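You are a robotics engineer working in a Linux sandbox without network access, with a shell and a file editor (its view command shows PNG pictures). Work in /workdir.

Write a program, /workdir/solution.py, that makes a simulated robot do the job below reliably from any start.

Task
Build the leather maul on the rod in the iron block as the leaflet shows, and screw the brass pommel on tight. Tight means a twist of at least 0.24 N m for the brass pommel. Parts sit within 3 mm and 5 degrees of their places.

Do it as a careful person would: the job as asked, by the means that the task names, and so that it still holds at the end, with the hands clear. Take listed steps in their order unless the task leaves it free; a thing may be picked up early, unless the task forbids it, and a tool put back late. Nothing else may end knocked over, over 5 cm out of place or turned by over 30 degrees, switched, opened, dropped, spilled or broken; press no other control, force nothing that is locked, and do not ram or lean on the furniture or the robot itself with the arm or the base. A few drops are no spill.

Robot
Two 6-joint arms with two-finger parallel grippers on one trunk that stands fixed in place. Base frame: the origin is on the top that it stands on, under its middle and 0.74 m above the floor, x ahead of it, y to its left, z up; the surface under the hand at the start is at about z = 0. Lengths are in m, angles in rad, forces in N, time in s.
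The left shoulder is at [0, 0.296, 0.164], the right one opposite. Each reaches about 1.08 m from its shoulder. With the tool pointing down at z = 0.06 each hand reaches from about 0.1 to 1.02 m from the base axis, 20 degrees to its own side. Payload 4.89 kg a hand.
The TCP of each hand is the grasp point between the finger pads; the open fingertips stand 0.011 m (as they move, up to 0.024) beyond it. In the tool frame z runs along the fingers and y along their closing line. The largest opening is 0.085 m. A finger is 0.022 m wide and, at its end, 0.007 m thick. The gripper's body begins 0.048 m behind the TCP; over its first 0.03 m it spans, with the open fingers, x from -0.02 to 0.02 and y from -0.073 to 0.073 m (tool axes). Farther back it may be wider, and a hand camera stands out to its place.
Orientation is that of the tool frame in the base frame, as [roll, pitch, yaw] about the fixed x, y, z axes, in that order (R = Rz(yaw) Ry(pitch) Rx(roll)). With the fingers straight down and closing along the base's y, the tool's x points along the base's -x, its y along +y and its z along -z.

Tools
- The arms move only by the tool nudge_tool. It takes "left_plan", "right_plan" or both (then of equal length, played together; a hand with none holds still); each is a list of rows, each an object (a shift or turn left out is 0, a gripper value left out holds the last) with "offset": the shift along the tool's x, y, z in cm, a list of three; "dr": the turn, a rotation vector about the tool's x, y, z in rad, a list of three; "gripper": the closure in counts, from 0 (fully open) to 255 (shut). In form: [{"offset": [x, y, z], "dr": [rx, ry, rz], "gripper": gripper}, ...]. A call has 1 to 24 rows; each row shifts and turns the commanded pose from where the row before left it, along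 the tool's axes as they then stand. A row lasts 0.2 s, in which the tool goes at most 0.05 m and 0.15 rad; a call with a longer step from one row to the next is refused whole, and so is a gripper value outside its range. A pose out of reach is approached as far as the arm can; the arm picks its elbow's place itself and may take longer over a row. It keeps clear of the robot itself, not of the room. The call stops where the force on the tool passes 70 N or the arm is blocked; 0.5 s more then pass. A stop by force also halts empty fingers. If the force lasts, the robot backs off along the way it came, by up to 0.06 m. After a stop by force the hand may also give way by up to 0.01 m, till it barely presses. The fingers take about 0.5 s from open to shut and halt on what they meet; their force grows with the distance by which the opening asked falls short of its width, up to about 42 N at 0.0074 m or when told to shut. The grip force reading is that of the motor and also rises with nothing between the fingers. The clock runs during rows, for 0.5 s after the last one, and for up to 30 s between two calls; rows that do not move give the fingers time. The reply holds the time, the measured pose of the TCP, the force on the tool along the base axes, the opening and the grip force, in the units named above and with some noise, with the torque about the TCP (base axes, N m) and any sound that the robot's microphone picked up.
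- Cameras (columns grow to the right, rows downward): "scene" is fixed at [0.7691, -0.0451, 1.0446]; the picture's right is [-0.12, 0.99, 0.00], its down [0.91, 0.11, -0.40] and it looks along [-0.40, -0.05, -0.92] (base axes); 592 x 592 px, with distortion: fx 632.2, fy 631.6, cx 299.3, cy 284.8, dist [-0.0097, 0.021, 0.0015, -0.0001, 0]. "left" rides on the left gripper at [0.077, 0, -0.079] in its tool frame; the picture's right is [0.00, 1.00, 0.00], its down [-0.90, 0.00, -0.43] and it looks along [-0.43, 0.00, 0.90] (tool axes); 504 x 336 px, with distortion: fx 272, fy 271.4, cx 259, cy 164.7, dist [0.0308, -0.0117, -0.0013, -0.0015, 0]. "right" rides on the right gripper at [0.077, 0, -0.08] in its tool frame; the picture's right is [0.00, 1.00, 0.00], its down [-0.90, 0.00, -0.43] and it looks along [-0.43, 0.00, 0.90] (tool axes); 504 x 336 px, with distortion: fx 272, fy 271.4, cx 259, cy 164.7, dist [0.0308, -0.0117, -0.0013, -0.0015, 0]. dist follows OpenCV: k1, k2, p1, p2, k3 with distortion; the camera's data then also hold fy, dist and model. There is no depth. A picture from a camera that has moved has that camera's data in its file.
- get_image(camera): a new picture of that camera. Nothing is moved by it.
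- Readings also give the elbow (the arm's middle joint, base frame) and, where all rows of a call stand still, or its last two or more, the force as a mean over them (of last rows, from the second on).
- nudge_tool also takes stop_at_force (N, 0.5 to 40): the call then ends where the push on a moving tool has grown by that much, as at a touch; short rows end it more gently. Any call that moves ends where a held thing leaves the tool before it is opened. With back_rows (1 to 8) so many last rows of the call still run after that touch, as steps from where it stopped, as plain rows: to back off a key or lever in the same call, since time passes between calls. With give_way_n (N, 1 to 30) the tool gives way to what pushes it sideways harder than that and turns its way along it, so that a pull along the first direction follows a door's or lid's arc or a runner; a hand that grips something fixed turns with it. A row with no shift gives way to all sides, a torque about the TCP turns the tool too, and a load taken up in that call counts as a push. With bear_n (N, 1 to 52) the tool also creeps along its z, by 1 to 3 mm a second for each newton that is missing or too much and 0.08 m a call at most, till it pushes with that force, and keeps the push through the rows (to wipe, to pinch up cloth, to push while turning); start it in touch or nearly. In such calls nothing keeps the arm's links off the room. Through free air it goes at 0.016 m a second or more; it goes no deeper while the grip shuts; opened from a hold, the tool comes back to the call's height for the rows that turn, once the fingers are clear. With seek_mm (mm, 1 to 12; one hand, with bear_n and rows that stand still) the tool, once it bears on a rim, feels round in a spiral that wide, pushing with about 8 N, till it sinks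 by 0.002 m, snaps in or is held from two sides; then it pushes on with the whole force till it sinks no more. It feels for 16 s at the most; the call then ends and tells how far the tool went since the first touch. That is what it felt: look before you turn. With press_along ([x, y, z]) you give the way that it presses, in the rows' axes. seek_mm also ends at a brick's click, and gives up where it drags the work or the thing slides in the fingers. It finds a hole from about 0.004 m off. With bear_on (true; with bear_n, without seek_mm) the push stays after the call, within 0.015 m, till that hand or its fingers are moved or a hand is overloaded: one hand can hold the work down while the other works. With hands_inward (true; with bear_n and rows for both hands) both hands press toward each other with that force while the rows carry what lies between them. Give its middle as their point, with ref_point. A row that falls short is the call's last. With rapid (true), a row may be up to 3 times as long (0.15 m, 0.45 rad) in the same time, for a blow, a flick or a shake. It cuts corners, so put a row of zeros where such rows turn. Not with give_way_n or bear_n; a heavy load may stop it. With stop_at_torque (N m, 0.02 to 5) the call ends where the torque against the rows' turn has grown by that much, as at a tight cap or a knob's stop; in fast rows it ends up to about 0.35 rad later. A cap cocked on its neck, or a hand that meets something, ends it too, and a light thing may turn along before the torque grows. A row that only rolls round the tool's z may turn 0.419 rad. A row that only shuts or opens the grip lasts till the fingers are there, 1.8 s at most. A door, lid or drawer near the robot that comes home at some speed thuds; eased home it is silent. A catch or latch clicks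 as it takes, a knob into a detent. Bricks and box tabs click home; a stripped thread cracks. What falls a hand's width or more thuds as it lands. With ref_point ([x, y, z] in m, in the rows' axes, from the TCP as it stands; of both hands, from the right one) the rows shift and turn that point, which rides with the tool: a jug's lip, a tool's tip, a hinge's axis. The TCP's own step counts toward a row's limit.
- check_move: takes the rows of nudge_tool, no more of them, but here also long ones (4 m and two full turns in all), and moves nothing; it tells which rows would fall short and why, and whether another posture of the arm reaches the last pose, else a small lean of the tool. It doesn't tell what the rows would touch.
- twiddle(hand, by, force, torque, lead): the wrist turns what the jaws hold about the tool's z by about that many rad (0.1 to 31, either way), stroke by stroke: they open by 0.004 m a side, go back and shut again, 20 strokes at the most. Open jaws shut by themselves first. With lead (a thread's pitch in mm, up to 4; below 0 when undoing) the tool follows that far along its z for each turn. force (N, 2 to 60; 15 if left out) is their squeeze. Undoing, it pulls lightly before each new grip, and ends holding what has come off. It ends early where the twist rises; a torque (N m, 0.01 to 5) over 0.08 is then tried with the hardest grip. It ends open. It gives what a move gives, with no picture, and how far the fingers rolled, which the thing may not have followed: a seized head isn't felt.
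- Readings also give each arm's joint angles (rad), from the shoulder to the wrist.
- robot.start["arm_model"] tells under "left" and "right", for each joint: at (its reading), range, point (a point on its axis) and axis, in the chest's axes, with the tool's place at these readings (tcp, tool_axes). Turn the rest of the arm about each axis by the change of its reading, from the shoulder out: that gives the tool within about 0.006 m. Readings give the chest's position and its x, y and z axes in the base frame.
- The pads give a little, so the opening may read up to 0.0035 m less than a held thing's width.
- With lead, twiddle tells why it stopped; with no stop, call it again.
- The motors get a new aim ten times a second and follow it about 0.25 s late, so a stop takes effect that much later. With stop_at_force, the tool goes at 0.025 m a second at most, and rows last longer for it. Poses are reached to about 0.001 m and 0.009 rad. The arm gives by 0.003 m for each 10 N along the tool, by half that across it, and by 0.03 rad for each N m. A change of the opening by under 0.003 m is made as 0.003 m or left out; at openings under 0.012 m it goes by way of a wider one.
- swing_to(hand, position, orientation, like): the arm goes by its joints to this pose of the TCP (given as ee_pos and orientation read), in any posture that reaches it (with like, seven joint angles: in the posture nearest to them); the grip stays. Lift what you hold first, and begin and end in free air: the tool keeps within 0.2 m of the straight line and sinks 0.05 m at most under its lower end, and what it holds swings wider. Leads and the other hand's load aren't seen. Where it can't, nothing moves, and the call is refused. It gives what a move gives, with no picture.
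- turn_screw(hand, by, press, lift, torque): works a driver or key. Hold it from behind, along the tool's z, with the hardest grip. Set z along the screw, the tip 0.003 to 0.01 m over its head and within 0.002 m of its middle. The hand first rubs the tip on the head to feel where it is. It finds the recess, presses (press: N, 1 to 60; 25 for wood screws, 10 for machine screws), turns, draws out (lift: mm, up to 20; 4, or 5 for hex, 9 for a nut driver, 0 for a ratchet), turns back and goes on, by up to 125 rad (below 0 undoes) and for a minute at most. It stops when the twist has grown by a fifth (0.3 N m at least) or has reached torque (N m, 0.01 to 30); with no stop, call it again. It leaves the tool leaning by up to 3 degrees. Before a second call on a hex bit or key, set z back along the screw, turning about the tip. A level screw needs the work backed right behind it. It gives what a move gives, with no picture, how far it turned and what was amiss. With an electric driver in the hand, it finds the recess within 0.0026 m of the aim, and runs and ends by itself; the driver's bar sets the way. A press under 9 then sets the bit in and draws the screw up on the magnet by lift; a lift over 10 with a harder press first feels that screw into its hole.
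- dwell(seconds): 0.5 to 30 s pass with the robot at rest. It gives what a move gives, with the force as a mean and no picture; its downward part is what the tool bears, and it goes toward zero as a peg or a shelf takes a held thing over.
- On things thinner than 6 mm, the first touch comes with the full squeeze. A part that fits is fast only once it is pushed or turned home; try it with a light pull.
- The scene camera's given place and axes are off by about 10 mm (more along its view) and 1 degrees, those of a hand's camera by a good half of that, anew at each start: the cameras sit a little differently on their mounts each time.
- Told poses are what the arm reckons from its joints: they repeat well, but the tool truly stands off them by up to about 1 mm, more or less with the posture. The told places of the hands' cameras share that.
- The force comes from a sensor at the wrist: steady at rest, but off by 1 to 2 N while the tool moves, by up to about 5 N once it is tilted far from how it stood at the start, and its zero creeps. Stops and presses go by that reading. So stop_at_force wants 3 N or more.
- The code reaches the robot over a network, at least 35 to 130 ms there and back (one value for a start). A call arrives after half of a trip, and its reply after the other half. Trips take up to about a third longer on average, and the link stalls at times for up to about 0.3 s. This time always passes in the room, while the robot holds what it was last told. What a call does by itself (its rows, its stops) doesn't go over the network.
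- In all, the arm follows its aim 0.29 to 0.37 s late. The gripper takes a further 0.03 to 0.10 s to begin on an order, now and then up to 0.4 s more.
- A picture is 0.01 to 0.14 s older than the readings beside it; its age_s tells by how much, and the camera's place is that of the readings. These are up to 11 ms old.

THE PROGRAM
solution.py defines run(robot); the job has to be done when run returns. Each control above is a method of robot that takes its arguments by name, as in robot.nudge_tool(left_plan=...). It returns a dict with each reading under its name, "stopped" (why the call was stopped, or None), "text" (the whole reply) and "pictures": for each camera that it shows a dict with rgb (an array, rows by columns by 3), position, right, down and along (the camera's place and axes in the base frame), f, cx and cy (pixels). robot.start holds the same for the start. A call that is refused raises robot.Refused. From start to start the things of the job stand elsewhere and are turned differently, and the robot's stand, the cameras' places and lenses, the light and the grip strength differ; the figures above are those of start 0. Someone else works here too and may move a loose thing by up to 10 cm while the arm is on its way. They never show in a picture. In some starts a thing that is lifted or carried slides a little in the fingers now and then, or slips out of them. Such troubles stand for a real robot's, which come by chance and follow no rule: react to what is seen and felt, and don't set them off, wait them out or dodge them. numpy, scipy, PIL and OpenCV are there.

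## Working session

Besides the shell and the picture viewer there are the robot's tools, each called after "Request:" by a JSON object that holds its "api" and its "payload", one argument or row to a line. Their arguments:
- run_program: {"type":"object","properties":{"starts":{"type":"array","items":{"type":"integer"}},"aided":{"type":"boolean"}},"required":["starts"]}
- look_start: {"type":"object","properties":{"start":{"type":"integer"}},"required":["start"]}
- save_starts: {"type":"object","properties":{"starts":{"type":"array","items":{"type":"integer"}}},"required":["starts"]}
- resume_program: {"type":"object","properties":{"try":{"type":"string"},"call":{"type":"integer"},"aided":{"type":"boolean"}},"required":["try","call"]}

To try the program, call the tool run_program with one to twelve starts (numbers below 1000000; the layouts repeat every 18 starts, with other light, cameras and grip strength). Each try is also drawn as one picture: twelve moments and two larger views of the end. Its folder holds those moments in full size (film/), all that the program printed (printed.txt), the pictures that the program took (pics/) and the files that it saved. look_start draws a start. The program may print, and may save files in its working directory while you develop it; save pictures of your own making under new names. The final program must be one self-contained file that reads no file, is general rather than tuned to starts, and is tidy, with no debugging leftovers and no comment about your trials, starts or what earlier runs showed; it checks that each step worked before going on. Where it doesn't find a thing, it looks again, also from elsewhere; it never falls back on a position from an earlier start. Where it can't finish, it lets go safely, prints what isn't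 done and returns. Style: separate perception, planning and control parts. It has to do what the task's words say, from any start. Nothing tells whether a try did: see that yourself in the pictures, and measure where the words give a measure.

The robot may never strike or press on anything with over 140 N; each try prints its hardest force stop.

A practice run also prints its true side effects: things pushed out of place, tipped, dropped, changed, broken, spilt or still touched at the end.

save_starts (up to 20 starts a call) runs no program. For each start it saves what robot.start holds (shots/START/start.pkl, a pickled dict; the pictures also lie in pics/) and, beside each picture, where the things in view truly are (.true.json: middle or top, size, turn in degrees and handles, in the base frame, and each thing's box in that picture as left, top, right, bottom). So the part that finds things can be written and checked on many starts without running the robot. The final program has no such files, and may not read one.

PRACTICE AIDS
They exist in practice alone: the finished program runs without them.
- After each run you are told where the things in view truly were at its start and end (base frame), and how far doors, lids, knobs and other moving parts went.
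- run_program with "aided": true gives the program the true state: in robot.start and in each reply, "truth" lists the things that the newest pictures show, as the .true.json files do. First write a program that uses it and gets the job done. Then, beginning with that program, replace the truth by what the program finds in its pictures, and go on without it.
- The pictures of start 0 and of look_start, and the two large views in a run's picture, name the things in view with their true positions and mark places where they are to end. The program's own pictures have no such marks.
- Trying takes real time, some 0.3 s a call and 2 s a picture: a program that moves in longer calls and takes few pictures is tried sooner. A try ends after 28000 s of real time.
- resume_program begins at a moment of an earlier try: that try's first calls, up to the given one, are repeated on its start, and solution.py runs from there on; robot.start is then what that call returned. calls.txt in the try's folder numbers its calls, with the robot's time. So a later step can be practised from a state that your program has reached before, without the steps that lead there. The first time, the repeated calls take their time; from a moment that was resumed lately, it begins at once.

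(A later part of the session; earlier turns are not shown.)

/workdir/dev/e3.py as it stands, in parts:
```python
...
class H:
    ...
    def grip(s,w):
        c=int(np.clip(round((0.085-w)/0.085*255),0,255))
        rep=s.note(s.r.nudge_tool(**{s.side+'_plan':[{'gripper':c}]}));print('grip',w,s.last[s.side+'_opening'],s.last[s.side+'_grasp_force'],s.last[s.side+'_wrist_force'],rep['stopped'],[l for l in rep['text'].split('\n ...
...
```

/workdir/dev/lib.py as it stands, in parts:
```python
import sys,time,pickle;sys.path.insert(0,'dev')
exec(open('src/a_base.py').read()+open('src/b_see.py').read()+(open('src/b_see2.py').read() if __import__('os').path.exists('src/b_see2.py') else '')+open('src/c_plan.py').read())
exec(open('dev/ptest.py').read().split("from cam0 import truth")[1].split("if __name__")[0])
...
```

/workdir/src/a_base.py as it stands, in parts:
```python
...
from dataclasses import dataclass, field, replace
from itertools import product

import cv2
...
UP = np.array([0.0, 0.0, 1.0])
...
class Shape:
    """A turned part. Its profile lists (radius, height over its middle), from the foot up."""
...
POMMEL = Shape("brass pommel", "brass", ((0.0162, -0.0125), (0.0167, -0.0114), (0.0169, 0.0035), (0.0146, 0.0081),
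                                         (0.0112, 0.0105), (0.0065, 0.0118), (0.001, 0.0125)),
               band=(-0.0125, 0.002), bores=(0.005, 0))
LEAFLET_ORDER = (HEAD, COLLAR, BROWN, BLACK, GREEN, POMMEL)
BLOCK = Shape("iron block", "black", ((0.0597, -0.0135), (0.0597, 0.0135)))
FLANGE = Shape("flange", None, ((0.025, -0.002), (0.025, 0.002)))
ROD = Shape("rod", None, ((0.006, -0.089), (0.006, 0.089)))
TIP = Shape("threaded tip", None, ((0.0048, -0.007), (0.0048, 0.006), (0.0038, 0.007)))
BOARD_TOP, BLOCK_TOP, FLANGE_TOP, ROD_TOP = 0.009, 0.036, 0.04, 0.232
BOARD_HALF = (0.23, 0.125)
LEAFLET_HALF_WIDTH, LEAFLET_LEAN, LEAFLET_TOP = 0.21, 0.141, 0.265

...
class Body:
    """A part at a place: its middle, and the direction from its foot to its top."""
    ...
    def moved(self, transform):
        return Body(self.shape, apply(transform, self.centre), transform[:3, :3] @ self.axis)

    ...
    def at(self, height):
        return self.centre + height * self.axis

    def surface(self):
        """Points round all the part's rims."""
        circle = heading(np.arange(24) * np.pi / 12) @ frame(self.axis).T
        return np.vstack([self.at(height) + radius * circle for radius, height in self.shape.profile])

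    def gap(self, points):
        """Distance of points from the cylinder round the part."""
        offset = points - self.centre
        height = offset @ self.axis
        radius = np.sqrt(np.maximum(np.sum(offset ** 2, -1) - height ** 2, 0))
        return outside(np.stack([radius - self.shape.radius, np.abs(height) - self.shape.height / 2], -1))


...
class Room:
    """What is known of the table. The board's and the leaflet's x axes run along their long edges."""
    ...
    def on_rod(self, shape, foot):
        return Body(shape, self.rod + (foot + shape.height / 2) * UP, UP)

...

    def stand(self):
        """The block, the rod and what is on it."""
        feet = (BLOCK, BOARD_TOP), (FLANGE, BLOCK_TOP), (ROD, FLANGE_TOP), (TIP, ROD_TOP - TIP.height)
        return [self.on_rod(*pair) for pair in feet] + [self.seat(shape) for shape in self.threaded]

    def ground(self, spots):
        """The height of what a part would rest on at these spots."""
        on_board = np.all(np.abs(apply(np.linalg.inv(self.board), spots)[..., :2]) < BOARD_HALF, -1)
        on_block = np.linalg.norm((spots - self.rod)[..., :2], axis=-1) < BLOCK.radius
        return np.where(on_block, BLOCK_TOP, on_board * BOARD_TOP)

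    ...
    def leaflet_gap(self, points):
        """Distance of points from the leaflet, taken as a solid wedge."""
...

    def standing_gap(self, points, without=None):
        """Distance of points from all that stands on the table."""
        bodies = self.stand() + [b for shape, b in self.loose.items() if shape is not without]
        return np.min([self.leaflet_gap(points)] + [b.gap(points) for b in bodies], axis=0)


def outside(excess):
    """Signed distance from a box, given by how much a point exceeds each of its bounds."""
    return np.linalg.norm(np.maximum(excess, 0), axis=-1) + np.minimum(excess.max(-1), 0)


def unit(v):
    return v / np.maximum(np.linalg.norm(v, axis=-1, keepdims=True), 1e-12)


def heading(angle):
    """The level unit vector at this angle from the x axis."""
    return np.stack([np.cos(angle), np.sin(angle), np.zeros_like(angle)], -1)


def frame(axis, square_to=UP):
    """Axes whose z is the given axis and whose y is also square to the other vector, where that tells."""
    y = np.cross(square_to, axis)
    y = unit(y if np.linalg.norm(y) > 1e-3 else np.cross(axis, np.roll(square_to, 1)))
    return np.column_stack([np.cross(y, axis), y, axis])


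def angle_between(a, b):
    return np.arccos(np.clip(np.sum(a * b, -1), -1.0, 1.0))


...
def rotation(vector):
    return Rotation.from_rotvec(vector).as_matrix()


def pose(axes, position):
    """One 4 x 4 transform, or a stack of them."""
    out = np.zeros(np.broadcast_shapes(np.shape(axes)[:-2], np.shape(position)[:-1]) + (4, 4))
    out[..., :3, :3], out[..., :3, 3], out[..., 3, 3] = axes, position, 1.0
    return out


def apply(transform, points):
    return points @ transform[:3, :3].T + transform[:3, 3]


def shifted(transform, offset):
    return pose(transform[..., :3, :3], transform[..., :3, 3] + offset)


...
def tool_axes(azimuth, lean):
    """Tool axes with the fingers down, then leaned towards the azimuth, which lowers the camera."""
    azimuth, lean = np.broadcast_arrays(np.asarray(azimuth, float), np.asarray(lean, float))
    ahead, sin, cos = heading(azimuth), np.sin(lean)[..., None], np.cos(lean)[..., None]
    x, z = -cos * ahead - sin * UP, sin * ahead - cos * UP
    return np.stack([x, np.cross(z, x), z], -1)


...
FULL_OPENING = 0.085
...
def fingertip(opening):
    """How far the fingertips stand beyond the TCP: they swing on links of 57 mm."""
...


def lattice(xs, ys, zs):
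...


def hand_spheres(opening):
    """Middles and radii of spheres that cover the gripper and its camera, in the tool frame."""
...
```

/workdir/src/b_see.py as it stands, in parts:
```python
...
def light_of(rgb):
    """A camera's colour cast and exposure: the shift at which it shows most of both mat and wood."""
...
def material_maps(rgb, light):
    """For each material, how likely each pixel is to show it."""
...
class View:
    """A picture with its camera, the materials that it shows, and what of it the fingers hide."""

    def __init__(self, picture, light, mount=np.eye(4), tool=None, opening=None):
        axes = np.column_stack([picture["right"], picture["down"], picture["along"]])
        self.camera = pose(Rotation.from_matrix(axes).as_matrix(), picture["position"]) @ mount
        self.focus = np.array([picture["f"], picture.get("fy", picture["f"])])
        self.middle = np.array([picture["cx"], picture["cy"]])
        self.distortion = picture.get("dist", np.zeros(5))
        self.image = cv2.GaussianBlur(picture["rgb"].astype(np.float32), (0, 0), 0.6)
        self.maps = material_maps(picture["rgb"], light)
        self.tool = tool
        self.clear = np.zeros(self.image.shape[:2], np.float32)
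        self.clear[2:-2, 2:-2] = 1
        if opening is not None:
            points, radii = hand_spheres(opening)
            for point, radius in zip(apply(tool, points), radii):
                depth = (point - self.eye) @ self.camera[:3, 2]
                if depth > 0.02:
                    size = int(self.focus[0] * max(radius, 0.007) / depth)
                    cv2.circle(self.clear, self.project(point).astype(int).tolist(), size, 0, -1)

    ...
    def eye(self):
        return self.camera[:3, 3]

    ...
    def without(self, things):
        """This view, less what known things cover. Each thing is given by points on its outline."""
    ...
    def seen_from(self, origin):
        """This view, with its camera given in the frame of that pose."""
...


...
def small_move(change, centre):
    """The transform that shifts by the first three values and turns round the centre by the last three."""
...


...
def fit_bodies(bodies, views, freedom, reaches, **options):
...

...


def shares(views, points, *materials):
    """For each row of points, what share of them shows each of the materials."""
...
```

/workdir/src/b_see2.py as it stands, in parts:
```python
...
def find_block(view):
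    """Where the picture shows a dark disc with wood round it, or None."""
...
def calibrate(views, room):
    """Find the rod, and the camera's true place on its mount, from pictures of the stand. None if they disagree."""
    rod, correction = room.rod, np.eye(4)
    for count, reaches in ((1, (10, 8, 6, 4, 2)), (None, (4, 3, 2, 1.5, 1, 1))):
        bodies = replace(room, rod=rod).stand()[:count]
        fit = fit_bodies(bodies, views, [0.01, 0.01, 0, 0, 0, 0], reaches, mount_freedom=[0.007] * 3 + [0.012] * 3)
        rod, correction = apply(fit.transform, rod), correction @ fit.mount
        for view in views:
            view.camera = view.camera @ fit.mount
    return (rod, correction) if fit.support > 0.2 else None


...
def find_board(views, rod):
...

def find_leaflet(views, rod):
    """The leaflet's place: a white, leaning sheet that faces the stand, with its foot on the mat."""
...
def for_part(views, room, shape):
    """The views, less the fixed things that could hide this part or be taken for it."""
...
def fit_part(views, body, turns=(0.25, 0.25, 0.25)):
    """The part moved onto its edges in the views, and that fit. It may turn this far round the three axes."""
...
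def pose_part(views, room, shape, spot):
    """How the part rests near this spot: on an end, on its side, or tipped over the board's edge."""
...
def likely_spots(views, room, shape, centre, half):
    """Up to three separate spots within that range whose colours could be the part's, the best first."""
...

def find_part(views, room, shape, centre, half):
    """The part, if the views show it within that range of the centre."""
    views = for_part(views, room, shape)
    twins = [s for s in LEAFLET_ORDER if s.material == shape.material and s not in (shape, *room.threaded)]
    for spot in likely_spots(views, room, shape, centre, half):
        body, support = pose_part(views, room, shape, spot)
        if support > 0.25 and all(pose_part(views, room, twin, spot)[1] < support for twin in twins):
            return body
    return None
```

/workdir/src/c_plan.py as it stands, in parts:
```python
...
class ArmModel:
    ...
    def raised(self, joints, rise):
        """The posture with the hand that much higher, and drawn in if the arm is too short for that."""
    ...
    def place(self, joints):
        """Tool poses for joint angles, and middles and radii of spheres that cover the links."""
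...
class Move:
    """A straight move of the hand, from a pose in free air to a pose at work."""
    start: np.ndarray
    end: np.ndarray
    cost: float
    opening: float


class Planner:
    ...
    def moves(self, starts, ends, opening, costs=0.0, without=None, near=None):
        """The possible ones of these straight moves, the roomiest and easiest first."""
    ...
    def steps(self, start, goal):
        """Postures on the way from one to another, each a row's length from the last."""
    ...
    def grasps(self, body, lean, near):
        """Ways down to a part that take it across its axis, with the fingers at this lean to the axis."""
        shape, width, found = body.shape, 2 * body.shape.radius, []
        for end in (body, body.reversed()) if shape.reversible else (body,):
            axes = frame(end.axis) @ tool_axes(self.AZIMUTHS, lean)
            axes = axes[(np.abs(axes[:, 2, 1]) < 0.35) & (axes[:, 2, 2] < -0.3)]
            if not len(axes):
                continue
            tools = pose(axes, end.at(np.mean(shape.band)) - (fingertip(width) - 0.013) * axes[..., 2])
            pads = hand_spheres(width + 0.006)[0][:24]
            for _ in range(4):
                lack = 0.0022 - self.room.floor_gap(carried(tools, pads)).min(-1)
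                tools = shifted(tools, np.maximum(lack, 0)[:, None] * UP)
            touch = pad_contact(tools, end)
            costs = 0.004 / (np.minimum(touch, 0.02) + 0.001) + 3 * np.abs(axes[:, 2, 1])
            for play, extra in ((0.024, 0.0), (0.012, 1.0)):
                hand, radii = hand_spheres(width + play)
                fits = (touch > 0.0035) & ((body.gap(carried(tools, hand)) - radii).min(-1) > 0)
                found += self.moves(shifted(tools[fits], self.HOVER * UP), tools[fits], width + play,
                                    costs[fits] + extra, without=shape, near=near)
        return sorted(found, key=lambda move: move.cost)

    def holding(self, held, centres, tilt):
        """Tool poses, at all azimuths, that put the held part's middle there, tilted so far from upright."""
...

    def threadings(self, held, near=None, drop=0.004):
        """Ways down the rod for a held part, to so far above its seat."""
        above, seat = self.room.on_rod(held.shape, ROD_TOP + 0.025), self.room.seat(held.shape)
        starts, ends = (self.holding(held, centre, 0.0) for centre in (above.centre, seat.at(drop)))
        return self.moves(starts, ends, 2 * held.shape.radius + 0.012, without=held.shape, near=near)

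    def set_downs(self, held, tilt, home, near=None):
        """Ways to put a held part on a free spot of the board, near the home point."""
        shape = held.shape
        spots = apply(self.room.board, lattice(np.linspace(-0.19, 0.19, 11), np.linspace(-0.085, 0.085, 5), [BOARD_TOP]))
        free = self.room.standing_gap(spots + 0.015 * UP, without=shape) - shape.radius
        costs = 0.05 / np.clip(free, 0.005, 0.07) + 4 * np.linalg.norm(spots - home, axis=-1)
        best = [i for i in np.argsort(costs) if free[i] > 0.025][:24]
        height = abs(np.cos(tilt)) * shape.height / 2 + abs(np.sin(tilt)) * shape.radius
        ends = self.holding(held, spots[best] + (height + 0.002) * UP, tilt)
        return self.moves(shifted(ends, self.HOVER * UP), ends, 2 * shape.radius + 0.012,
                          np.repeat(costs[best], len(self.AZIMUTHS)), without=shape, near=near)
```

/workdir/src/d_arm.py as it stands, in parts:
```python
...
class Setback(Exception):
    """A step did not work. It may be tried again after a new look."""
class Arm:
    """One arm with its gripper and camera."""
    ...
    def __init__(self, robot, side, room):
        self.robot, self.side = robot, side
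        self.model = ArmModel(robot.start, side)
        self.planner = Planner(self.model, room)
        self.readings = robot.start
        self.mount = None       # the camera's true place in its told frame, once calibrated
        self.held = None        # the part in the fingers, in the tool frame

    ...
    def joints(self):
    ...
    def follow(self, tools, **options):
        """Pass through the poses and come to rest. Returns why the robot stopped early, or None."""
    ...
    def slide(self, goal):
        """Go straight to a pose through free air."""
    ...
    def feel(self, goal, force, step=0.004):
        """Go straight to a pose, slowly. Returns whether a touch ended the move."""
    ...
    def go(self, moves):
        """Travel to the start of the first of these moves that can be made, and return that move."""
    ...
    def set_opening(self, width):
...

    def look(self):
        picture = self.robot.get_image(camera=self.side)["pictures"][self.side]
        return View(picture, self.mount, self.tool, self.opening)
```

View /workdir/tmp/a.png

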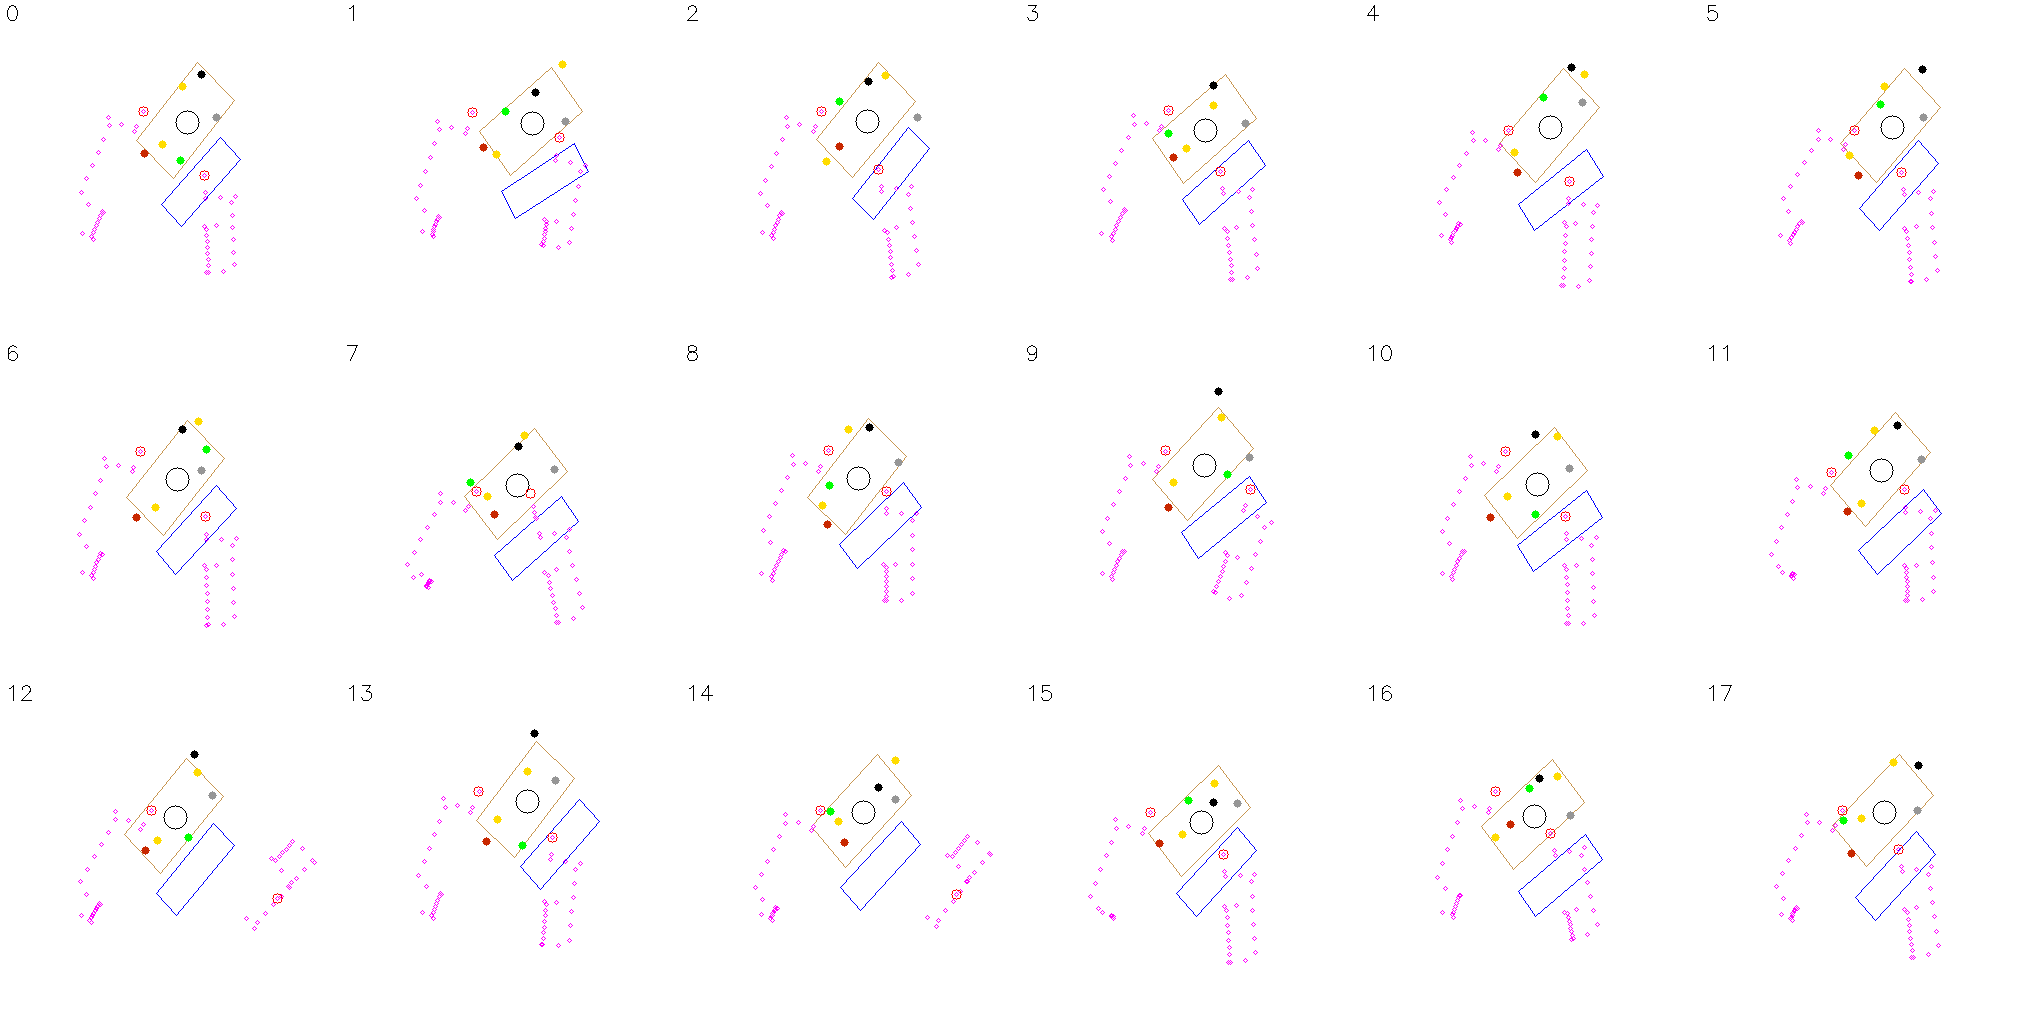

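```bash
cd /workdir && python3 - <<'E'
s=open('src/a_base.py').read()
s=s.replace("from itertools import product\n","")
s=s.replace('''ROD = Shape("rod", None, ((0.006, -0.089), (0.006, 0.089)))
''','')
s=s.replace('''BOARD_TOP, BLOCK_TOP, FLANGE_TOP, ROD_TOP = 0.009, 0.036, 0.04, 0.232
''','''BOARD_TOP, BLOCK_TOP, FLANGE_TOP, ROD_TOP = 0.009, 0.036, 0.04, 0.232
ROD_RADIUS = 0.006
''')
a=s.index("    def stand(self):");b=s.index("    def ground(self")
s=s[:a]+'''    def bare_rod(self):
        """The threaded tip, and what is still to be seen of the rod under it."""
        foot = FLANGE_TOP + sum(shape.height for shape in self.threaded)
        half = (ROD_TOP - TIP.height - foot) / 2
        shank = Shape("rod", None, ((ROD_RADIUS, -half), (ROD_RADIUS, half)))
        return [self.on_rod(TIP, ROD_TOP - TIP.height)] + ([self.on_rod(shank, foot)] if half > 0 else [])

    def stand(self):
        """The block, the rod and what is on it."""
        base = [self.on_rod(BLOCK, BOARD_TOP), self.on_rod(FLANGE, BLOCK_TOP)]
        return base + self.bare_rod() + [self.seat(shape) for shape in self.threaded]

'''+s[b:]
s=s.replace('''    def standing_gap(self, points, without=None):
        """Distance of points from all that stands on the table."""
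        bodies = self.stand() + [b for shape, b in self.loose.items() if shape is not without]
        return np.min([self.leaflet_gap(points)] + [b.gap(points) for b in bodies], axis=0)
''','''    def standing_gap(self, points, without=None):
        """Distance of points from all that stands on the table, and from the low space that the leaflet hides."""
        bodies = self.stand() + [b for shape, b in self.loose.items() if shape is not without]
        _, back, up = np.moveaxis(apply(np.linalg.inv(self.leaflet), points), -1, 0)
        hidden = outside(np.stack([0.12 - back, up - 0.17], -1))
        return np.min([self.leaflet_gap(points), hidden] + [b.gap(points) for b in bodies], axis=0)
''')
open('src/a_base.py','w').write(s)

s=open('src/b_see.py').read()
s=s.replace('''    def __init__(self, picture, light, mount=np.eye(4), tool=None, opening=None):
''','''    def __init__(self, picture, light=None, mount=np.eye(4), tool=None, opening=None):
''').replace('''        self.maps = material_maps(picture["rgb"], light)
''','''        self.light = light_of(picture["rgb"]) if light is None else light
        self.maps = material_maps(picture["rgb"], self.light)
''')
open('src/b_see.py','w').write(s)

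s=open('src/b_see2.py').read()
a=s.index("def find_part(")
s=s[:a]+'''def find_part(views, room, shape, centre, half):
    """The part, if the views show it within that range of the centre."""
    views = for_part(views, room, shape)
    twins = [s for s in LEAFLET_ORDER if s.material == shape.material and s not in (shape, *room.threaded)]
    best, needed = None, 0.25
    for spot in likely_spots(views, room, shape, centre, half):
        body, support = pose_part(views, room, shape, spot)
        if support > needed and all(pose_part(views, room, twin, spot)[1] < support for twin in twins):
            best, needed = body, support
    return best


def shows(views, body, within):
    """Whether the views show the part, by its colour and its edges, within that distance of where it should be."""
    found, fit = fit_part(views, body, turns=(0, 0, 0))
    core = body.centre + 0.6 * (body.surface() - body.centre)
    coloured = shares(views, core[None], body.shape.material)[0, 0]
    return coloured > 0.4 and fit.support > 0.2 and np.linalg.norm(found.centre - body.centre) < within


def fit_held(views, held):
    """Where the part sits in the fingers, in the tool frame: it can slide and swing between the pads. Or None."""
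    views = [view.seen_from(view.tool) for view in views]
    fits = []
    for x, turn, z in lattice([0, -0.007, 0.007], [0, -0.25, 0.25], [0, -0.007, 0.007]):
        start = held.moved(small_move(np.array([x, 0, z, 0, turn, 0]), held.centre))
        fit = fit_bodies([start], views, [0.005, 0.001, 0.005, 0.002, 0.2, 0.002], (10, 7, 5, 3, 2, 1.5, 1, 1))
        fits.append((start.moved(fit.transform), fit))
    body, fit = max(fits, key=lambda pair: pair[1].evidence)
    return body if fit.support > 0.2 else None


def find_tip(views, room, held):
    """The middle of the rod's top, which has some play, from views that also show a held part. Or None."""
    views = [view.without([apply(view.tool, held.surface())]) for view in views]
    bodies = room.bare_rod() + [room.seat(shape) for shape in room.threaded[-1:]]
    fit = fit_bodies(bodies, views, [0.003, 0.003, 0.001, 0.01, 0.01, 0], (6, 4, 3, 2, 1.5, 1, 1))
    return apply(fit.transform, room.rod + ROD_TOP * UP) if fit.support > 0.15 else None
'''
open('src/b_see2.py','w').write(s)

s=open('src/c_plan.py').read()
s=s.replace('''    def threadings(self, held, near=None, drop=0.004):
        """Ways down the rod for a held part, to so far above its seat."""
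        above, seat = self.room.on_rod(held.shape, ROD_TOP + 0.025), self.room.seat(held.shape)
        starts, ends = (self.holding(held, centre, 0.0) for centre in (above.centre, seat.at(drop)))
        return self.moves(starts, ends, 2 * held.shape.radius + 0.012, without=held.shape, near=near)
''','''    def threadings(self, held, near=None):
        """Ways down the rod for a held part."""
        above, seat = self.room.on_rod(held.shape, ROD_TOP + 0.025), self.room.seat(held.shape)
        starts, ends = (self.holding(held, centre, 0.0) for centre in (above.centre, seat.centre))
        return self.moves(starts, ends, 2 * held.shape.radius + 0.012, without=held.shape, near=near)
''')
s=s.replace('''    def set_downs(self, held, tilt, home, near=None):
        """Ways to put a held part on a free spot of the board, near the home point."""
        shape = held.shape
''','''    def set_downs(self, held, tilt, near=None):
        """Ways to put a held part on a free spot of the board, on the side of the left arm."""
        shape, home = held.shape, self.room.rod + [0.0, 0.15, 0.0]
''')
s+='''
    def screwings(self, near):
        """Ways straight down over the pommel as it sits on the rod."""
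        ends = pose(tool_axes(self.AZIMUTHS, 0.0), self.room.rod + (ROD_TOP + 0.0115) * UP)
        return self.moves(shifted(ends, 0.04 * UP), ends, 2 * POMMEL.radius + 0.016, near=near)


def gripped(body, tool):
    """The part in the tool frame, once the pads have centred it between them."""
    held = body.moved(np.linalg.inv(tool))
    return Body(body.shape, held.centre * [1, 0, 1], unit(held.axis * [1, 0, 1]))


def upright(tool, held, foot):
    """The pose, turned as little as may be from this one, that holds the part upright with its foot there."""
    axis = tool[:3, :3] @ held.axis
    axes = rotation(unit(np.cross(axis, UP)) * angle_between(axis, UP)) @ tool[:3, :3]
    return pose(axes, foot - axes @ held.at(-held.shape.height / 2))


def choose_grasps(left, right, body):
    """Which arm takes the part, by which grasps, and at what tilt it sets it down: None if it goes on the rod.

    The left arm does the building. What it cannot thread as it lies is first set down where it can.
    """
    leans = np.radians([40, 50, 60, 30, 70, 20, 0, -20, -40, -60, -70, -80])
    plans = [(left, None, leans), (left, 0.0, leans), (right, 0.0, leans)]
    plans += [(arm, sign * np.pi / 2, np.radians([135, -135, 110, -110, 90, -90]))
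              for arm in (left, right) for sign in (1, -1)]
    for arm, tilt, choices in plans:
        for lean in choices:
            grasps = arm.planner.grasps(body, lean, arm.joints)
            if grasps and arm.planner.deliveries(grasps[0].held, tilt):
                return arm, grasps, tilt
    return None
'''
s=s.replace('''    cost: float
    opening: float
''','''    cost: float
    opening: float
    held: Body = None           # for a grasp, where the part will be in the tool frame
''')
s=s.replace('''                found += self.moves(shifted(tools[fits], self.HOVER * UP), tools[fits], width + play,
                                    costs[fits] + extra, without=shape, near=near)
''','''                moves = self.moves(shifted(tools[fits], self.HOVER * UP), tools[fits], width + play,
                                   costs[fits] + extra, without=shape, near=near)
                found += [replace(move, held=gripped(end, move.end)) for move in moves]
''')
s=s.replace('''    def screwings(self''','''    def deliveries(self, held, tilt):
        return self.threadings(held) if tilt is None else self.set_downs(held, tilt)

    def screwings(self''')
open('src/c_plan.py','w').write(s)

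s=open('src/d_arm.py').read()
s=s.replace('''        self.mount = None       # the camera's true place in its told frame, once calibrated
''','''        self.mount = np.eye(4)  # the camera's true place in its told frame
        self.light = None       # the camera's colour cast
''')
a=s.index("    def look(self):")
s=s[:a]+'''    def grip(self, held):
        """Shut the fingers on a part that is expected there in the tool frame."""
        self.set_opening(0.0)
        self.held = held
        self.check_grip()

    def check_grip(self):
        if abs(self.opening - 2 * self.held.shape.radius + 0.0005) > 0.0035:
            name, self.held = self.held.shape.name, None
            raise Setback(f"the fingers do not hold the {name}")

    def release(self):
        self.set_opening(2 * self.held.shape.radius + 0.014)
        self.held = None

    def rise(self, height):
        """Lift the hand, drawing it in if the arm is too short."""
        self.follow(self.model.place(self.planner.steps(self.joints, self.model.raised(self.joints, height)))[0])

    def park(self):
        """Draw the hand up and back, out of the other arm's way."""
        folded = np.array([self.joints[0], -0.5, 1.0, 0.5, np.pi / 2, 0.0])
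        if abs(folded[0]) < np.pi / 2 and np.abs(self.joints - folded).max() > 0.1:
            self.rise(0.1)
            tool = self.model.place(folded)[0]
            self.go([Move(tool, tool, 0.0, self.opening)])

    def spheres(self):
        """Middles and radii of spheres that cover the arm as it stands."""
        tool, links, link_radii = self.model.place(self.joints)
        hand, hand_radii = hand_spheres(FULL_OPENING)
        return np.vstack([links, apply(tool, hand)]), np.concatenate([link_radii, hand_radii])

    def look(self):
        picture = self.robot.get_image(camera=self.side)["pictures"][self.side]
        return View(picture, self.light, self.mount, self.tool, self.opening)

    def look_at(self, target, standoff, lean, azimuth=None):
        self.go(self.planner.views(target, standoff, lean, azimuth, self.joints))
        return self.look()
'''
open('src/d_arm.py','w').write(s)
E
cat > src/e_job.py <<'E'


class Job:
    """The steps of the build, each of them checked before the next."""
    TRIES = 10
    TORQUE, PITCH = 0.32, 1.5
    ENTRY_OFFSETS = 0.003 * np.array([[0, 0], [1, 0], [-1, 0], [0.5, 0.87], [-0.5, 0.87], [-0.5, -0.87], [0.5, -0.87]])
    # Views of the whole place: azimuth and lean in degrees; the target's height, distance and shift to the side.
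    OVERVIEWS = ((45, -20, 0.05, 0.42, 0.12), (135, -10, 0.05, 0.38, -0.12), (-135, -10, 0.05, 0.38, 0.12),
                 (-45, 20, 0.12, 0.26, -0.12), (45, 30, 0.12, 0.26, 0.1), (-110, 30, 0.12, 0.26, -0.1))

    def __init__(self, robot):
        self.robot, self.room = robot, Room()
        self.left, self.right = (Arm(robot, side, self.room) for side in ("left", "right"))
        self.overviews = 0
        self.tight = False

    def build(self):
        self.persist(self.survey, lambda: self.room.leaflet is not None)
        for shape in LEAFLET_ORDER:
            self.persist(lambda: self.put_on(shape), lambda: shape in self.room.threaded)
        self.persist(self.tighten, lambda: self.tight)

    def persist(self, step, done):
        """Repeat a step until it is done, getting clear after each setback."""
        for _ in range(self.TRIES):
            try:
                step()
            except (Setback, self.robot.Refused) as setback:
                print(f"Setback: {setback}")
                self.get_clear()
            if done():
                return
        raise Setback("too many setbacks")

    def use(self, arm):
        """Make room for this arm."""
        other = self.right if arm is self.left else self.left
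        other.planner.other_arm = arm.spheres()
        other.park()
        arm.planner.other_arm = other.spheres()

    # Looking

    def overview(self):
        """Pictures from all round the stand, from other sides each time."""
        views, turn = [], 35 * self.overviews
        self.overviews += 1
        self.left.set_opening(FULL_OPENING)
        for azimuth, lean, height, standoff, aside in self.OVERVIEWS:
            azimuth, lean = np.radians([azimuth + turn, lean])
            target = self.room.rod + height * UP + aside * heading(azimuth + np.pi / 2)
            views.append(self.left.look_at(target, standoff, lean, azimuth))
        return views

    def find_stand(self):
        seen = find_block(View(self.robot.get_image(camera="scene")["pictures"]["scene"]))
        sweep = list(lattice([0.45, 0.7], [0.0, -0.3, 0.3], [0.0]))
        for spot in sweep if seen is None else [seen] + sweep:
            view = self.left.look_at(spot, 0.45, np.radians(-10))
            self.room.rod = find_block(view)
            if self.room.rod is not None:
                self.left.light = view.light
                return
        raise Setback("the iron block is not in sight")

    def survey(self):
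        """Find the stand, the board, the leaflet and the parts, and calibrate the left camera on the way."""
        self.use(self.left)
        self.find_stand()
        views = self.overview()
        calibration = calibrate(views, self.room)
        if calibration is None:
            raise Setback("the pictures of the stand disagree")
        self.room.rod, self.left.mount = calibration[0], self.left.mount @ calibration[1]
        board, leaflet = find_board(views, self.room.rod), find_leaflet(views, self.room.rod)
        if board is None or leaflet is None:
            raise Setback("the board or the leaflet is not in sight")
        self.room.board, self.room.leaflet = board, leaflet
        self.find_parts(views)

    def find_parts(self, views):
        wanted = [shape for shape in LEAFLET_ORDER if shape not in self.room.threaded]
        found = {shape: find_part(views, self.room, shape, self.room.rod, 0.5) for shape in wanted}
        self.room.loose = {shape: body for shape, body in found.items() if body is not None}

    def search(self, shape):
        """Look for a part whose place is not known: on the rod first, then all over the table."""
        if not self.check_seat(shape):
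            self.find_parts(self.overview())
            if shape not in self.room.loose:
                raise Setback(f"the {shape.name} is not in sight")

    def locate(self, shape):
        """Make a part's place exact, with a close look from above and one from aside."""
        spot = self.room.loose[shape].centre
        views = [self.left.look_at(spot, 0.11 + shape.height, np.radians(lean)) for lean in (-10, 40)]
        body = find_part(views, self.room, shape, spot, 0.05)
        if body is None:
            raise Setback(f"the {shape.name} is no longer where it was")
        self.room.loose[shape] = body

    def check_seat(self, shape):
        """Look whether the part has arrived on the rod, and note it if so."""
        seat = self.room.seat(shape)
        if shape is POMMEL:
            seat = self.room.on_rod(shape, ROD_TOP - 0.007)
        arrived = shows([self.left.look_at(seat.centre, 0.13, np.radians(30))], seat, 0.006)
        if arrived:
            self.room.threaded.append(shape)
        return arrived

    def sight(self):
        """Over the rod, see where the held part sits in the fingers. Returns where the rod's top is."""
        arm, hover, views = self.left, self.left.tool, []
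        for aside in (0.035, -0.035, 0.0):
            arm.slide(shifted(hover, aside * hover[:3, 1]))
            arm.check_grip()
            views.append(arm.look())
        held = fit_held(views, arm.held)
        if held is None:
            raise Setback(f"the {arm.held.shape.name} is not to be made out in the fingers")
        arm.held = held
        tip = find_tip(views, self.room, held)
        if tip is None:
            raise Setback("the rod's top is not to be made out")
        return tip

    # Handling

    def put_on(self, shape):
        """Thread a part on the rod or, where it lies badly for that, move it to a better place."""
        self.use(self.left)
        if shape not in self.room.loose:
            self.search(shape)
        if shape in self.room.threaded:
            return
        try:
            self.locate(shape)
            choice = choose_grasps(self.left, self.right, self.room.loose[shape])
            if choice is None:
                raise Setback(f"neither arm can take the {shape.name}")
            arm, grasps, tilt = choice
            self.use(arm)
            self.pick(arm, self.room.loose[shape], grasps)
        finally:
            del self.room.loose[shape]
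        if tilt is not None:
            self.room.loose[shape] = self.set_down(arm, tilt)
            return
        self.thread()
        if not self.check_seat(shape):
            raise Setback(f"the {shape.name} is not in its place on the rod")

    def pick(self, arm, body, grasps):
        grasp = arm.go(grasps)
        arm.set_opening(grasp.opening)
        if arm is self.left and not shows([arm.look()], body, 0.005):
            raise Setback(f"the {body.shape.name} has moved")
        if arm.feel(grasp.end, 6.0) and np.linalg.norm(arm.tool[:3, 3] - grasp.end[:3, 3]) > 0.003:
            raise Setback(f"the hand met something on its way to the {body.shape.name}")
        arm.grip(gripped(grasp.held.moved(grasp.end), arm.tool))
        arm.slide(grasp.start)
        arm.check_grip()

    def set_down(self, arm, tilt):
        """Put the held part on the board. Returns it as it then rests."""
        move = arm.go(arm.planner.set_downs(arm.held, tilt, arm.joints))
        arm.check_grip()
        arm.feel(shifted(move.end, -0.012 * UP), 4.0)
        body = arm.held.moved(arm.tool)
        arm.release()
        arm.slide(move.start)
        return body

    def thread(self):
        arm, shape = self.left, self.left.held.shape
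        move = arm.go(arm.planner.threadings(arm.held, arm.joints))
        tip = self.sight()
        if not self.enter(tip):
            raise Setback(f"the {shape.name} does not find the rod")
        if shape is not POMMEL:
            seat = self.room.seat(shape).at(-shape.height / 2 - 0.003)
            arm.feel(upright(arm.tool, arm.held, seat), 14.0)
        arm.release()
        arm.slide(shifted(arm.tool, (move.start - arm.tool)[2, 3] * UP))

    def enter(self, tip):
        """Lower the held part over the rod's top, trying round about if it stands on it. Returns whether it is on."""
        arm, held = self.left, self.left.held
        aside = unit(arm.tool[:3, 1] * [1, 1, 0])
        for offset in self.ENTRY_OFFSETS @ [np.cross(UP, aside), aside]:
            above = upright(arm.tool, held, tip + offset + 0.005 * UP)
            arm.slide(above)
            arm.feel(shifted(above, -0.015 * UP), 8.0, step=0.002)
            if apply(arm.tool, held.at(-held.shape.height / 2))[2] < tip[2] - 0.004:
                return True
            arm.check_grip()
            arm.slide(above)
        return False

    def tighten(self):
        """Take the pommel from above as it sits on the rod, and turn it until the twist is reached."""
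        arm = self.left
        arm.set_opening(2 * POMMEL.radius + 0.016)
        move = arm.go(arm.planner.screwings(arm.joints))
        if arm.feel(move.end, 6.0):
            raise Setback("the hand met something on its way to the pommel")
        for _ in range(4):
            reply = arm.twiddle(20.0, self.TORQUE, self.PITCH)
            if reply:
                break
        arm.set_opening(move.opening)
        arm.slide(move.start)
        seat = self.room.seat(POMMEL)
        self.tight = bool(reply) and shows([arm.look_at(seat.centre, 0.1, np.radians(50))], seat, 0.003)

    def get_clear(self):
        """Put down what is held, open the hands and lift them."""
        for arm in (self.left, self.right):
            try:
                if arm.held is not None:
                    arm.check_grip()
                    self.set_down(arm, 0.0)
            except (Setback, self.robot.Refused):
                pass
        self.left.set_opening(max(self.left.opening + 0.012, 0.05))
        self.left.rise(0.08)


def run(robot):
    job = Job(robot)
    try:
        job.build()
    except Setback as setback:
        missing = [shape.name for shape in LEAFLET_ORDER if shape not in job.room.threaded]
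        print(f"Not done ({setback}). Not on the rod: {', '.join(missing) or 'nothing'}. The pommel is not tight.")
    job.left.rise(0.08)
E
python3 - <<'E'
s=open('/workdir/src/d_arm.py').read()
s=s.replace('''    def rise(self, height):''','''    def twiddle(self, angle, torque, pitch):
        """Screw in what is between the fingers. Returns whether the twist was reached."""
        self.readings = self.robot.twiddle(hand=self.side, by=angle, force=15, torque=torque, lead=pitch)
        return "rose to the torque" in (self.readings["stopped"] or "")

    def rise(self, height):''')
open('/workdir/src/d_arm.py','w').write(s)
E
cat dev/e3.py dev/e3b.py; grep -h -i -A3 "twid\|twist" runs/00[4-7]*/printed.txt | cut -c1-600 | head -30
```

```text
np.set_printoptions(precision=4, suppress=True, linewidth=160)
class H:
    def __init__(s,robot,side):
        s.r=robot;s.side=side;s.last=robot.start;s.m=ArmModel(robot.start,side);s.log=[];s.truth={}
        s.note(robot.start)
    def note(s,rep):
        s.last={**s.last,**rep}
        for t in rep.get('truth') or []: s.truth[t['name']]=t
        return rep
    @property
    def T(s): return pose(Rotation.from_euler('xyz',s.last[s.side+'_orientation']).as_matrix(),s.last[s.side+'_ee_pos'])
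    @property
    def q(s): return np.array(s.last[s.side+'_joint angles'])[s.m.JOINTS]
    def follow(s,Ts,still=0,**kw):
        Ts=list(Ts)
        while Ts:
            cur=s.T;rows=[]
            for T in Ts[:20]:
                D=np.linalg.inv(cur)@T;rows.append({'offset':(D[:3,3]*100).tolist(),'dr':Rotation.from_matrix(D[:3,:3]).as_rotvec().tolist()});cur=T
            Ts=Ts[20:]
            rep=s.note(s.r.nudge_tool(**{s.side+'_plan':rows+[{'offset':[0,0,0]}]*still},**kw))
            if rep['stopped']: break
        s.show(cur,rep);return rep
    def show(s,T,rep,tag=''):
        print(tag,'t',s.last['t'],'p',s.T[:3,3],'err',np.round((s.T[:3,3]-T[:3,3])*1000,1),np.round(Rotation.from_matrix(s.T[:3,:3]@T[:3,:3].T).as_rotvec()*1000),'F',s.last[s.side+'_wrist_force'],'M',s.last[s.side+'_torque'],'w',s.last[s.side+'_opening'],rep['stopped'] or '',{k:v for k,v in rep.items() if 'sound' in k})
    def line(s,T,step=0.03,**kw): return s.follow(straight(s.T,T,step),**kw)
    def joints(s,q):
        q0=s.q;n=int(np.abs(q-q0).max()/0.04)+1
        T=s.m.place(np.linspace(q0,q,n+1)[1:])[0]
        while np.linalg.norm(np.diff(T[:,:3,3],axis=0),axis=1).max(initial=0)>0.04: n+=3;T=s.m.place(np.linspace(q0,q,n+1)[1:])[0]
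        return s.follow(T)
    def grip(s,w):
        c=int(np.clip(round((0.085-w)/0.085*255),0,255))
        rep=s.note(s.r.nudge_tool(**{s.side+'_plan':[{'gripper':c}]}));print('grip',w,s.last[s.side+'_opening'],s.last[s.side+'_grasp_force'],s.last[s.side+'_wrist_force'],rep['stopped'],[l for l in rep['text'].split('\n') if not l.startswith(('left','right','chest','t:'))])
    def pic(s,c=None,tag=''):
        c=c or s.side
        rep=s.note(s.r.get_image(camera=c)); s.log.append((c,tag,{k:v for k,v in s.last.items() if k!='pictures'},rep['pictures'][c]))
def run(robot):
    import pickle
    h=H(robot,'left');T0=h.T;print(T0, h.last['left_opening'])
    z0=0.245
    at=lambda z,dx=0,dy=0:shifted(T0,np.array([dx,dy,z-z0]))
    import io,contextlib
    for r in [0,0.0012,0.0022,0.0032,0.0045]:
      for a in ([0] if r==0 else range(0,360,90)):
        dx,dy=r*np.cos(np.radians(a)),r*np.sin(np.radians(a))
        with contextlib.redirect_stdout(io.StringIO()):
            h.line(at(0.237,dx,dy),0.01,still=3);rep=h.line(at(0.21,dx,dy),0.002,still=3,stop_at_force=7)
        print(r,a,'off',np.round((h.T[:2,3]-T0[:2,3])*1000,1),'z',round(h.T[2,3]-T0[2,3]+z0,4),h.last['left_wrist_force'],bool(rep['stopped']),h.last['left_opening'],[l for l in rep['text'].split('\n') if not l.startswith(('left','right','chest','t:','stopped'))])
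        with contextlib.redirect_stdout(io.StringIO()):
            h.line(at(0.24,dx,dy),0.005)
      h.pic();print(h.truth.get('green leather grip'),h.truth.get('maul rod'))
stopped: the twist at the wrist rose to the torque asked for
{'name': 'brass pommel', 'centre': [0.411, -0.137, 0.232], 'size': [0.034, 0.034, 0.025], 'yaw': 164.0, 'tilt': 0, 'foot_top_z': [0.22, 0.245]}
t: 428.5
left_ee_pos: [0.4098, -0.1366, 0.2491]
--
stopped: the twist at the wrist rose to the torque asked for
{'name': 'brass pommel', 'centre': [0.411, -0.137, 0.232], 'size': [0.034, 0.034, 0.025], 'yaw': 158.0, 'tilt': 0, 'foot_top_z': [0.22, 0.245]}
```

```bash
cd /workdir && python3 - <<'E'
s=open('src/a_base.py').read()
s=s.replace("ROD_RADIUS = 0.006\n","ROD_RADIUS = 0.006\nTHREAD_START = 0.2265           # the height of the pommel's foot as it sits on the tip, not yet turned\n")
open('src/a_base.py','w').write(s)
s=open('src/c_plan.py').read()
s=s.replace("self.room.rod + (ROD_TOP + 0.0115) * UP)","self.room.rod + (THREAD_START + fingertip(0.034) + 0.003) * UP)")
open('src/c_plan.py','w').write(s)
s=open('src/e_job.py').read()
s=s.replace("self.room.on_rod(shape, ROD_TOP - 0.007)","self.room.on_rod(shape, THREAD_START - 0.002)")
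open('src/e_job.py','w').write(s)
E
cat > mk.sh <<'E'
#!/bin/bash
cd /workdir; cat src/a_base.py src/b_see.py src/b_see2.py src/c_plan.py src/d_arm.py src/e_job.py "$@" > solution.py; python3 -m py_compile solution.py
E
chmod +x mk.sh
cat > dev/w1.py <<'E'


# ---- dev wrapper
import pickle, time, traceback
np.set_printoptions(precision=1, suppress=True, linewidth=200)
NAMES = dict(zip(LEAFLET_ORDER, ['maul head','brass collar','brown leather grip','black leather grip','green leather grip','brass pommel']))
TR = {}; LOG = []; DET = open('detail.txt', 'w'); JOB = [None]
def note(*a): print(*a, file=DET, flush=True)
def mm(v): return np.round(np.array(v) * 1000, 1)
def true(name): return np.array(TR[name]['centre']) if name in TR else np.full(3, np.nan)
class Spy:
    def __init__(s, r): s.r = r; s.start = r.start; s.Refused = r.Refused; s.n = 0; s.t = 0
    def __getattr__(s, k):
        def f(**kw):
            rep = getattr(s.r, k)(**kw); s.n += 1; s.t = rep.get('t', s.t)
            for t in rep.get('truth') or []: TR[t['name']] = t
            if k == 'get_image' and kw['camera'] == 'left': LOG.append(dict(tag=STEP[-1], pic=rep['pictures']['left'], tool=JOB[0].left.tool, opening=JOB[0].left.opening, truth={t['name']: t for t in rep.get('truth') or []}, held=None if JOB[0].left.held is None else (JOB[0].left.held.shape.name, JOB[0].left.held.centre, JOB[0].left.held.axis), threaded=len(JOB[0].room.threaded), mount=JOB[0].left.mount, light=JOB[0].left.light, room=(JOB[0].room.rod, JOB[0].room.board, JOB[0].room.leaflet)))
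            extra = [l for l in rep['text'].split('\n') if l and not l.startswith(('left', 'right', 'chest', 't:', 'stopped'))] if k in ('nudge_tool', 'twiddle') else []
            if k != 'check_move' and (rep.get('stopped') or extra): note('    #%d' % s.n, k, rep.get('stopped'), extra, 'p', mm(rep['left_ee_pos']), 'F', rep['left_wrist_force'], 'M', rep['left_torque'])
            return rep
        return f
STEP = ['']
def wrap_method(name):
    old = getattr(Job, name)
    def new(self, *a):
        STEP.append(name); note('#%d t%.0f' % (self.robot.n, self.robot.t), name, *[x.name if isinstance(x, Shape) else x.side if isinstance(x, Arm) else '' for x in a])
        prior = self.left.held
        try: out = old(self, *a)
        except Setback as e: note('  !!', name, e); raise
        finally: STEP.pop()
        if name == 'survey': note('  rod err', mm(self.room.rod - true('iron block'))[:2], 'mount', mm(self.left.mount[:3, 3]), {s.name: mm(b.centre - true(NAMES[s])).tolist() for s, b in self.room.loose.items()})
        if name == 'locate': b = self.room.loose[a[0]]; note('  at', mm(b.centre), 'err', mm(b.centre - true(NAMES[a[0]])), 'tilt %.0f' % np.degrees(np.arccos(min(1, b.axis[2]))), TR.get(NAMES[a[0]], {}).get('tilt'))
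        if name == 'sight':
            h = self.left.held; T = self.left.tool; c = true(NAMES[h.shape]); ang = lambda b: np.degrees(np.arctan2(b.axis[0], -b.axis[2]))
            note('  SIGHT', h.shape.name, 'prior err', mm(apply(T, prior.centre) - c), 'fit err', mm(apply(T, h.centre) - c), 'lean %.1f -> %.1f' % (ang(prior), ang(h)), 'true tilt', TR.get(NAMES[h.shape], {}).get('tilt'), 'tip-rod', mm(out - self.room.rod), 'tip err', mm(out - true('maul rod'))[:2], 'rod tilt', TR.get('maul rod', {}).get('tilt'))
        return out
    setattr(Job, name, new)
for n in 'survey search locate check_seat sight put_on pick set_down thread enter tighten get_clear'.split(): wrap_method(n)
_init = Job.__init__
def init(self, robot): _init(self, robot); JOB[0] = self
Job.__init__ = init
_fb = fit_bodies
_shows = shows
def shows(views, body, within):
    found, fit = fit_part(views, body, turns=(0, 0, 0)); core = body.centre + 0.6 * (body.surface() - body.centre)
    note('  SHOWS', body.shape.name, 'col %.2f sup %.2f' % (shares(views, core[None], body.shape.material)[0, 0], fit.support), mm(found.centre - body.centre))
    return _shows(views, body, within)
_run = run
def run(robot):
    spy = Spy(robot)
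    try: _run(spy)
    except Exception: print(traceback.format_exc()[-900:])
    finally:
        pickle.dump(LOG, open('log.pkl', 'wb')); print('tight', JOB[0].tight, 'calls', spy.n, 't', spy.t)
E
./mk.sh dev/w1.py
```

```text
(no output)
```

Request:
{"api": "run_program", "payload": {
  "starts": [10],
  "aided": true
}}

```text
start 10: the program ran to its end; ended at 1749 s after 913 calls; force stops 0; side effects: none; picture: runs/010_start10/film.png
truly, at the start (base frame, m): maul head middle [0.482, -0.296, 0.044], turned -111.0 degrees; brass collar middle [0.358, 0.011, 0.016], turned -94.0 degrees; brown leather grip middle [0.267, 0.096, 0.016], turned 61.0 degrees; black leather grip middle [0.631, -0.128, 0.016], turned -26.0 degrees; green leather grip middle [0.279, -0.129, 0.025], turned 62.0 degrees; brass pommel middle [0.625, -0.235, 0.022], turned 159.0 degrees; maul leaflet middle [0.186, -0.265, 0.133], turned 125.0 degrees; maul rod middle [0.411, -0.137, 0.125], turned 131.0 degrees; iron block middle [0.411, -0.137, 0.023], turned 131.0 degrees; maul board middle [0.418, -0.131, 0.005], turned 131.0 degrees
truly, at the end (base frame, m): maul head middle [0.411, -0.137, 0.075], turned -173.0 degrees; brass collar middle [0.411, -0.137, 0.117], turned -68.0 degrees; brown leather grip middle [0.41, -0.137, 0.14], turned 6.0 degrees; black leather grip middle [0.411, -0.137, 0.172], turned -24.0 degrees; green leather grip middle [0.411, -0.138, 0.204], turned -83.0 degrees; brass pommel middle [0.411, -0.137, 0.232], turned 148.0 degrees; iron block middle [0.411, -0.137, 0.023], turned 131.0 degrees; maul board middle [0.418, -0.131, 0.005], turned 131.0 degrees; maul leaflet middle [0.185, -0.266, 0.133], turned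 125.0 degrees
Setback: no clear way for the right arm
Setback: no clear way for the right arm
Setback: no clear way for the left arm
Setback: no clear way for the left arm
Setback: the brass collar has moved
Setback: the brown grip does not find the rod
Setback: stopped in row 5 (left hand): the held thing left the tool; the commanded pose is now the measured one
Setback: the brown grip is not in its place on the rod
Setback: the brown grip does not find the rod
Setback: the brown grip is not in its place on the rod
Setback: the black grip does not find the rod
Setback: the black grip does not find the rod
Setback: stopped in row 5 (left hand): the held thing left the tool; the commanded pose is now the measured one
tight True calls 913 t 1749.3
```

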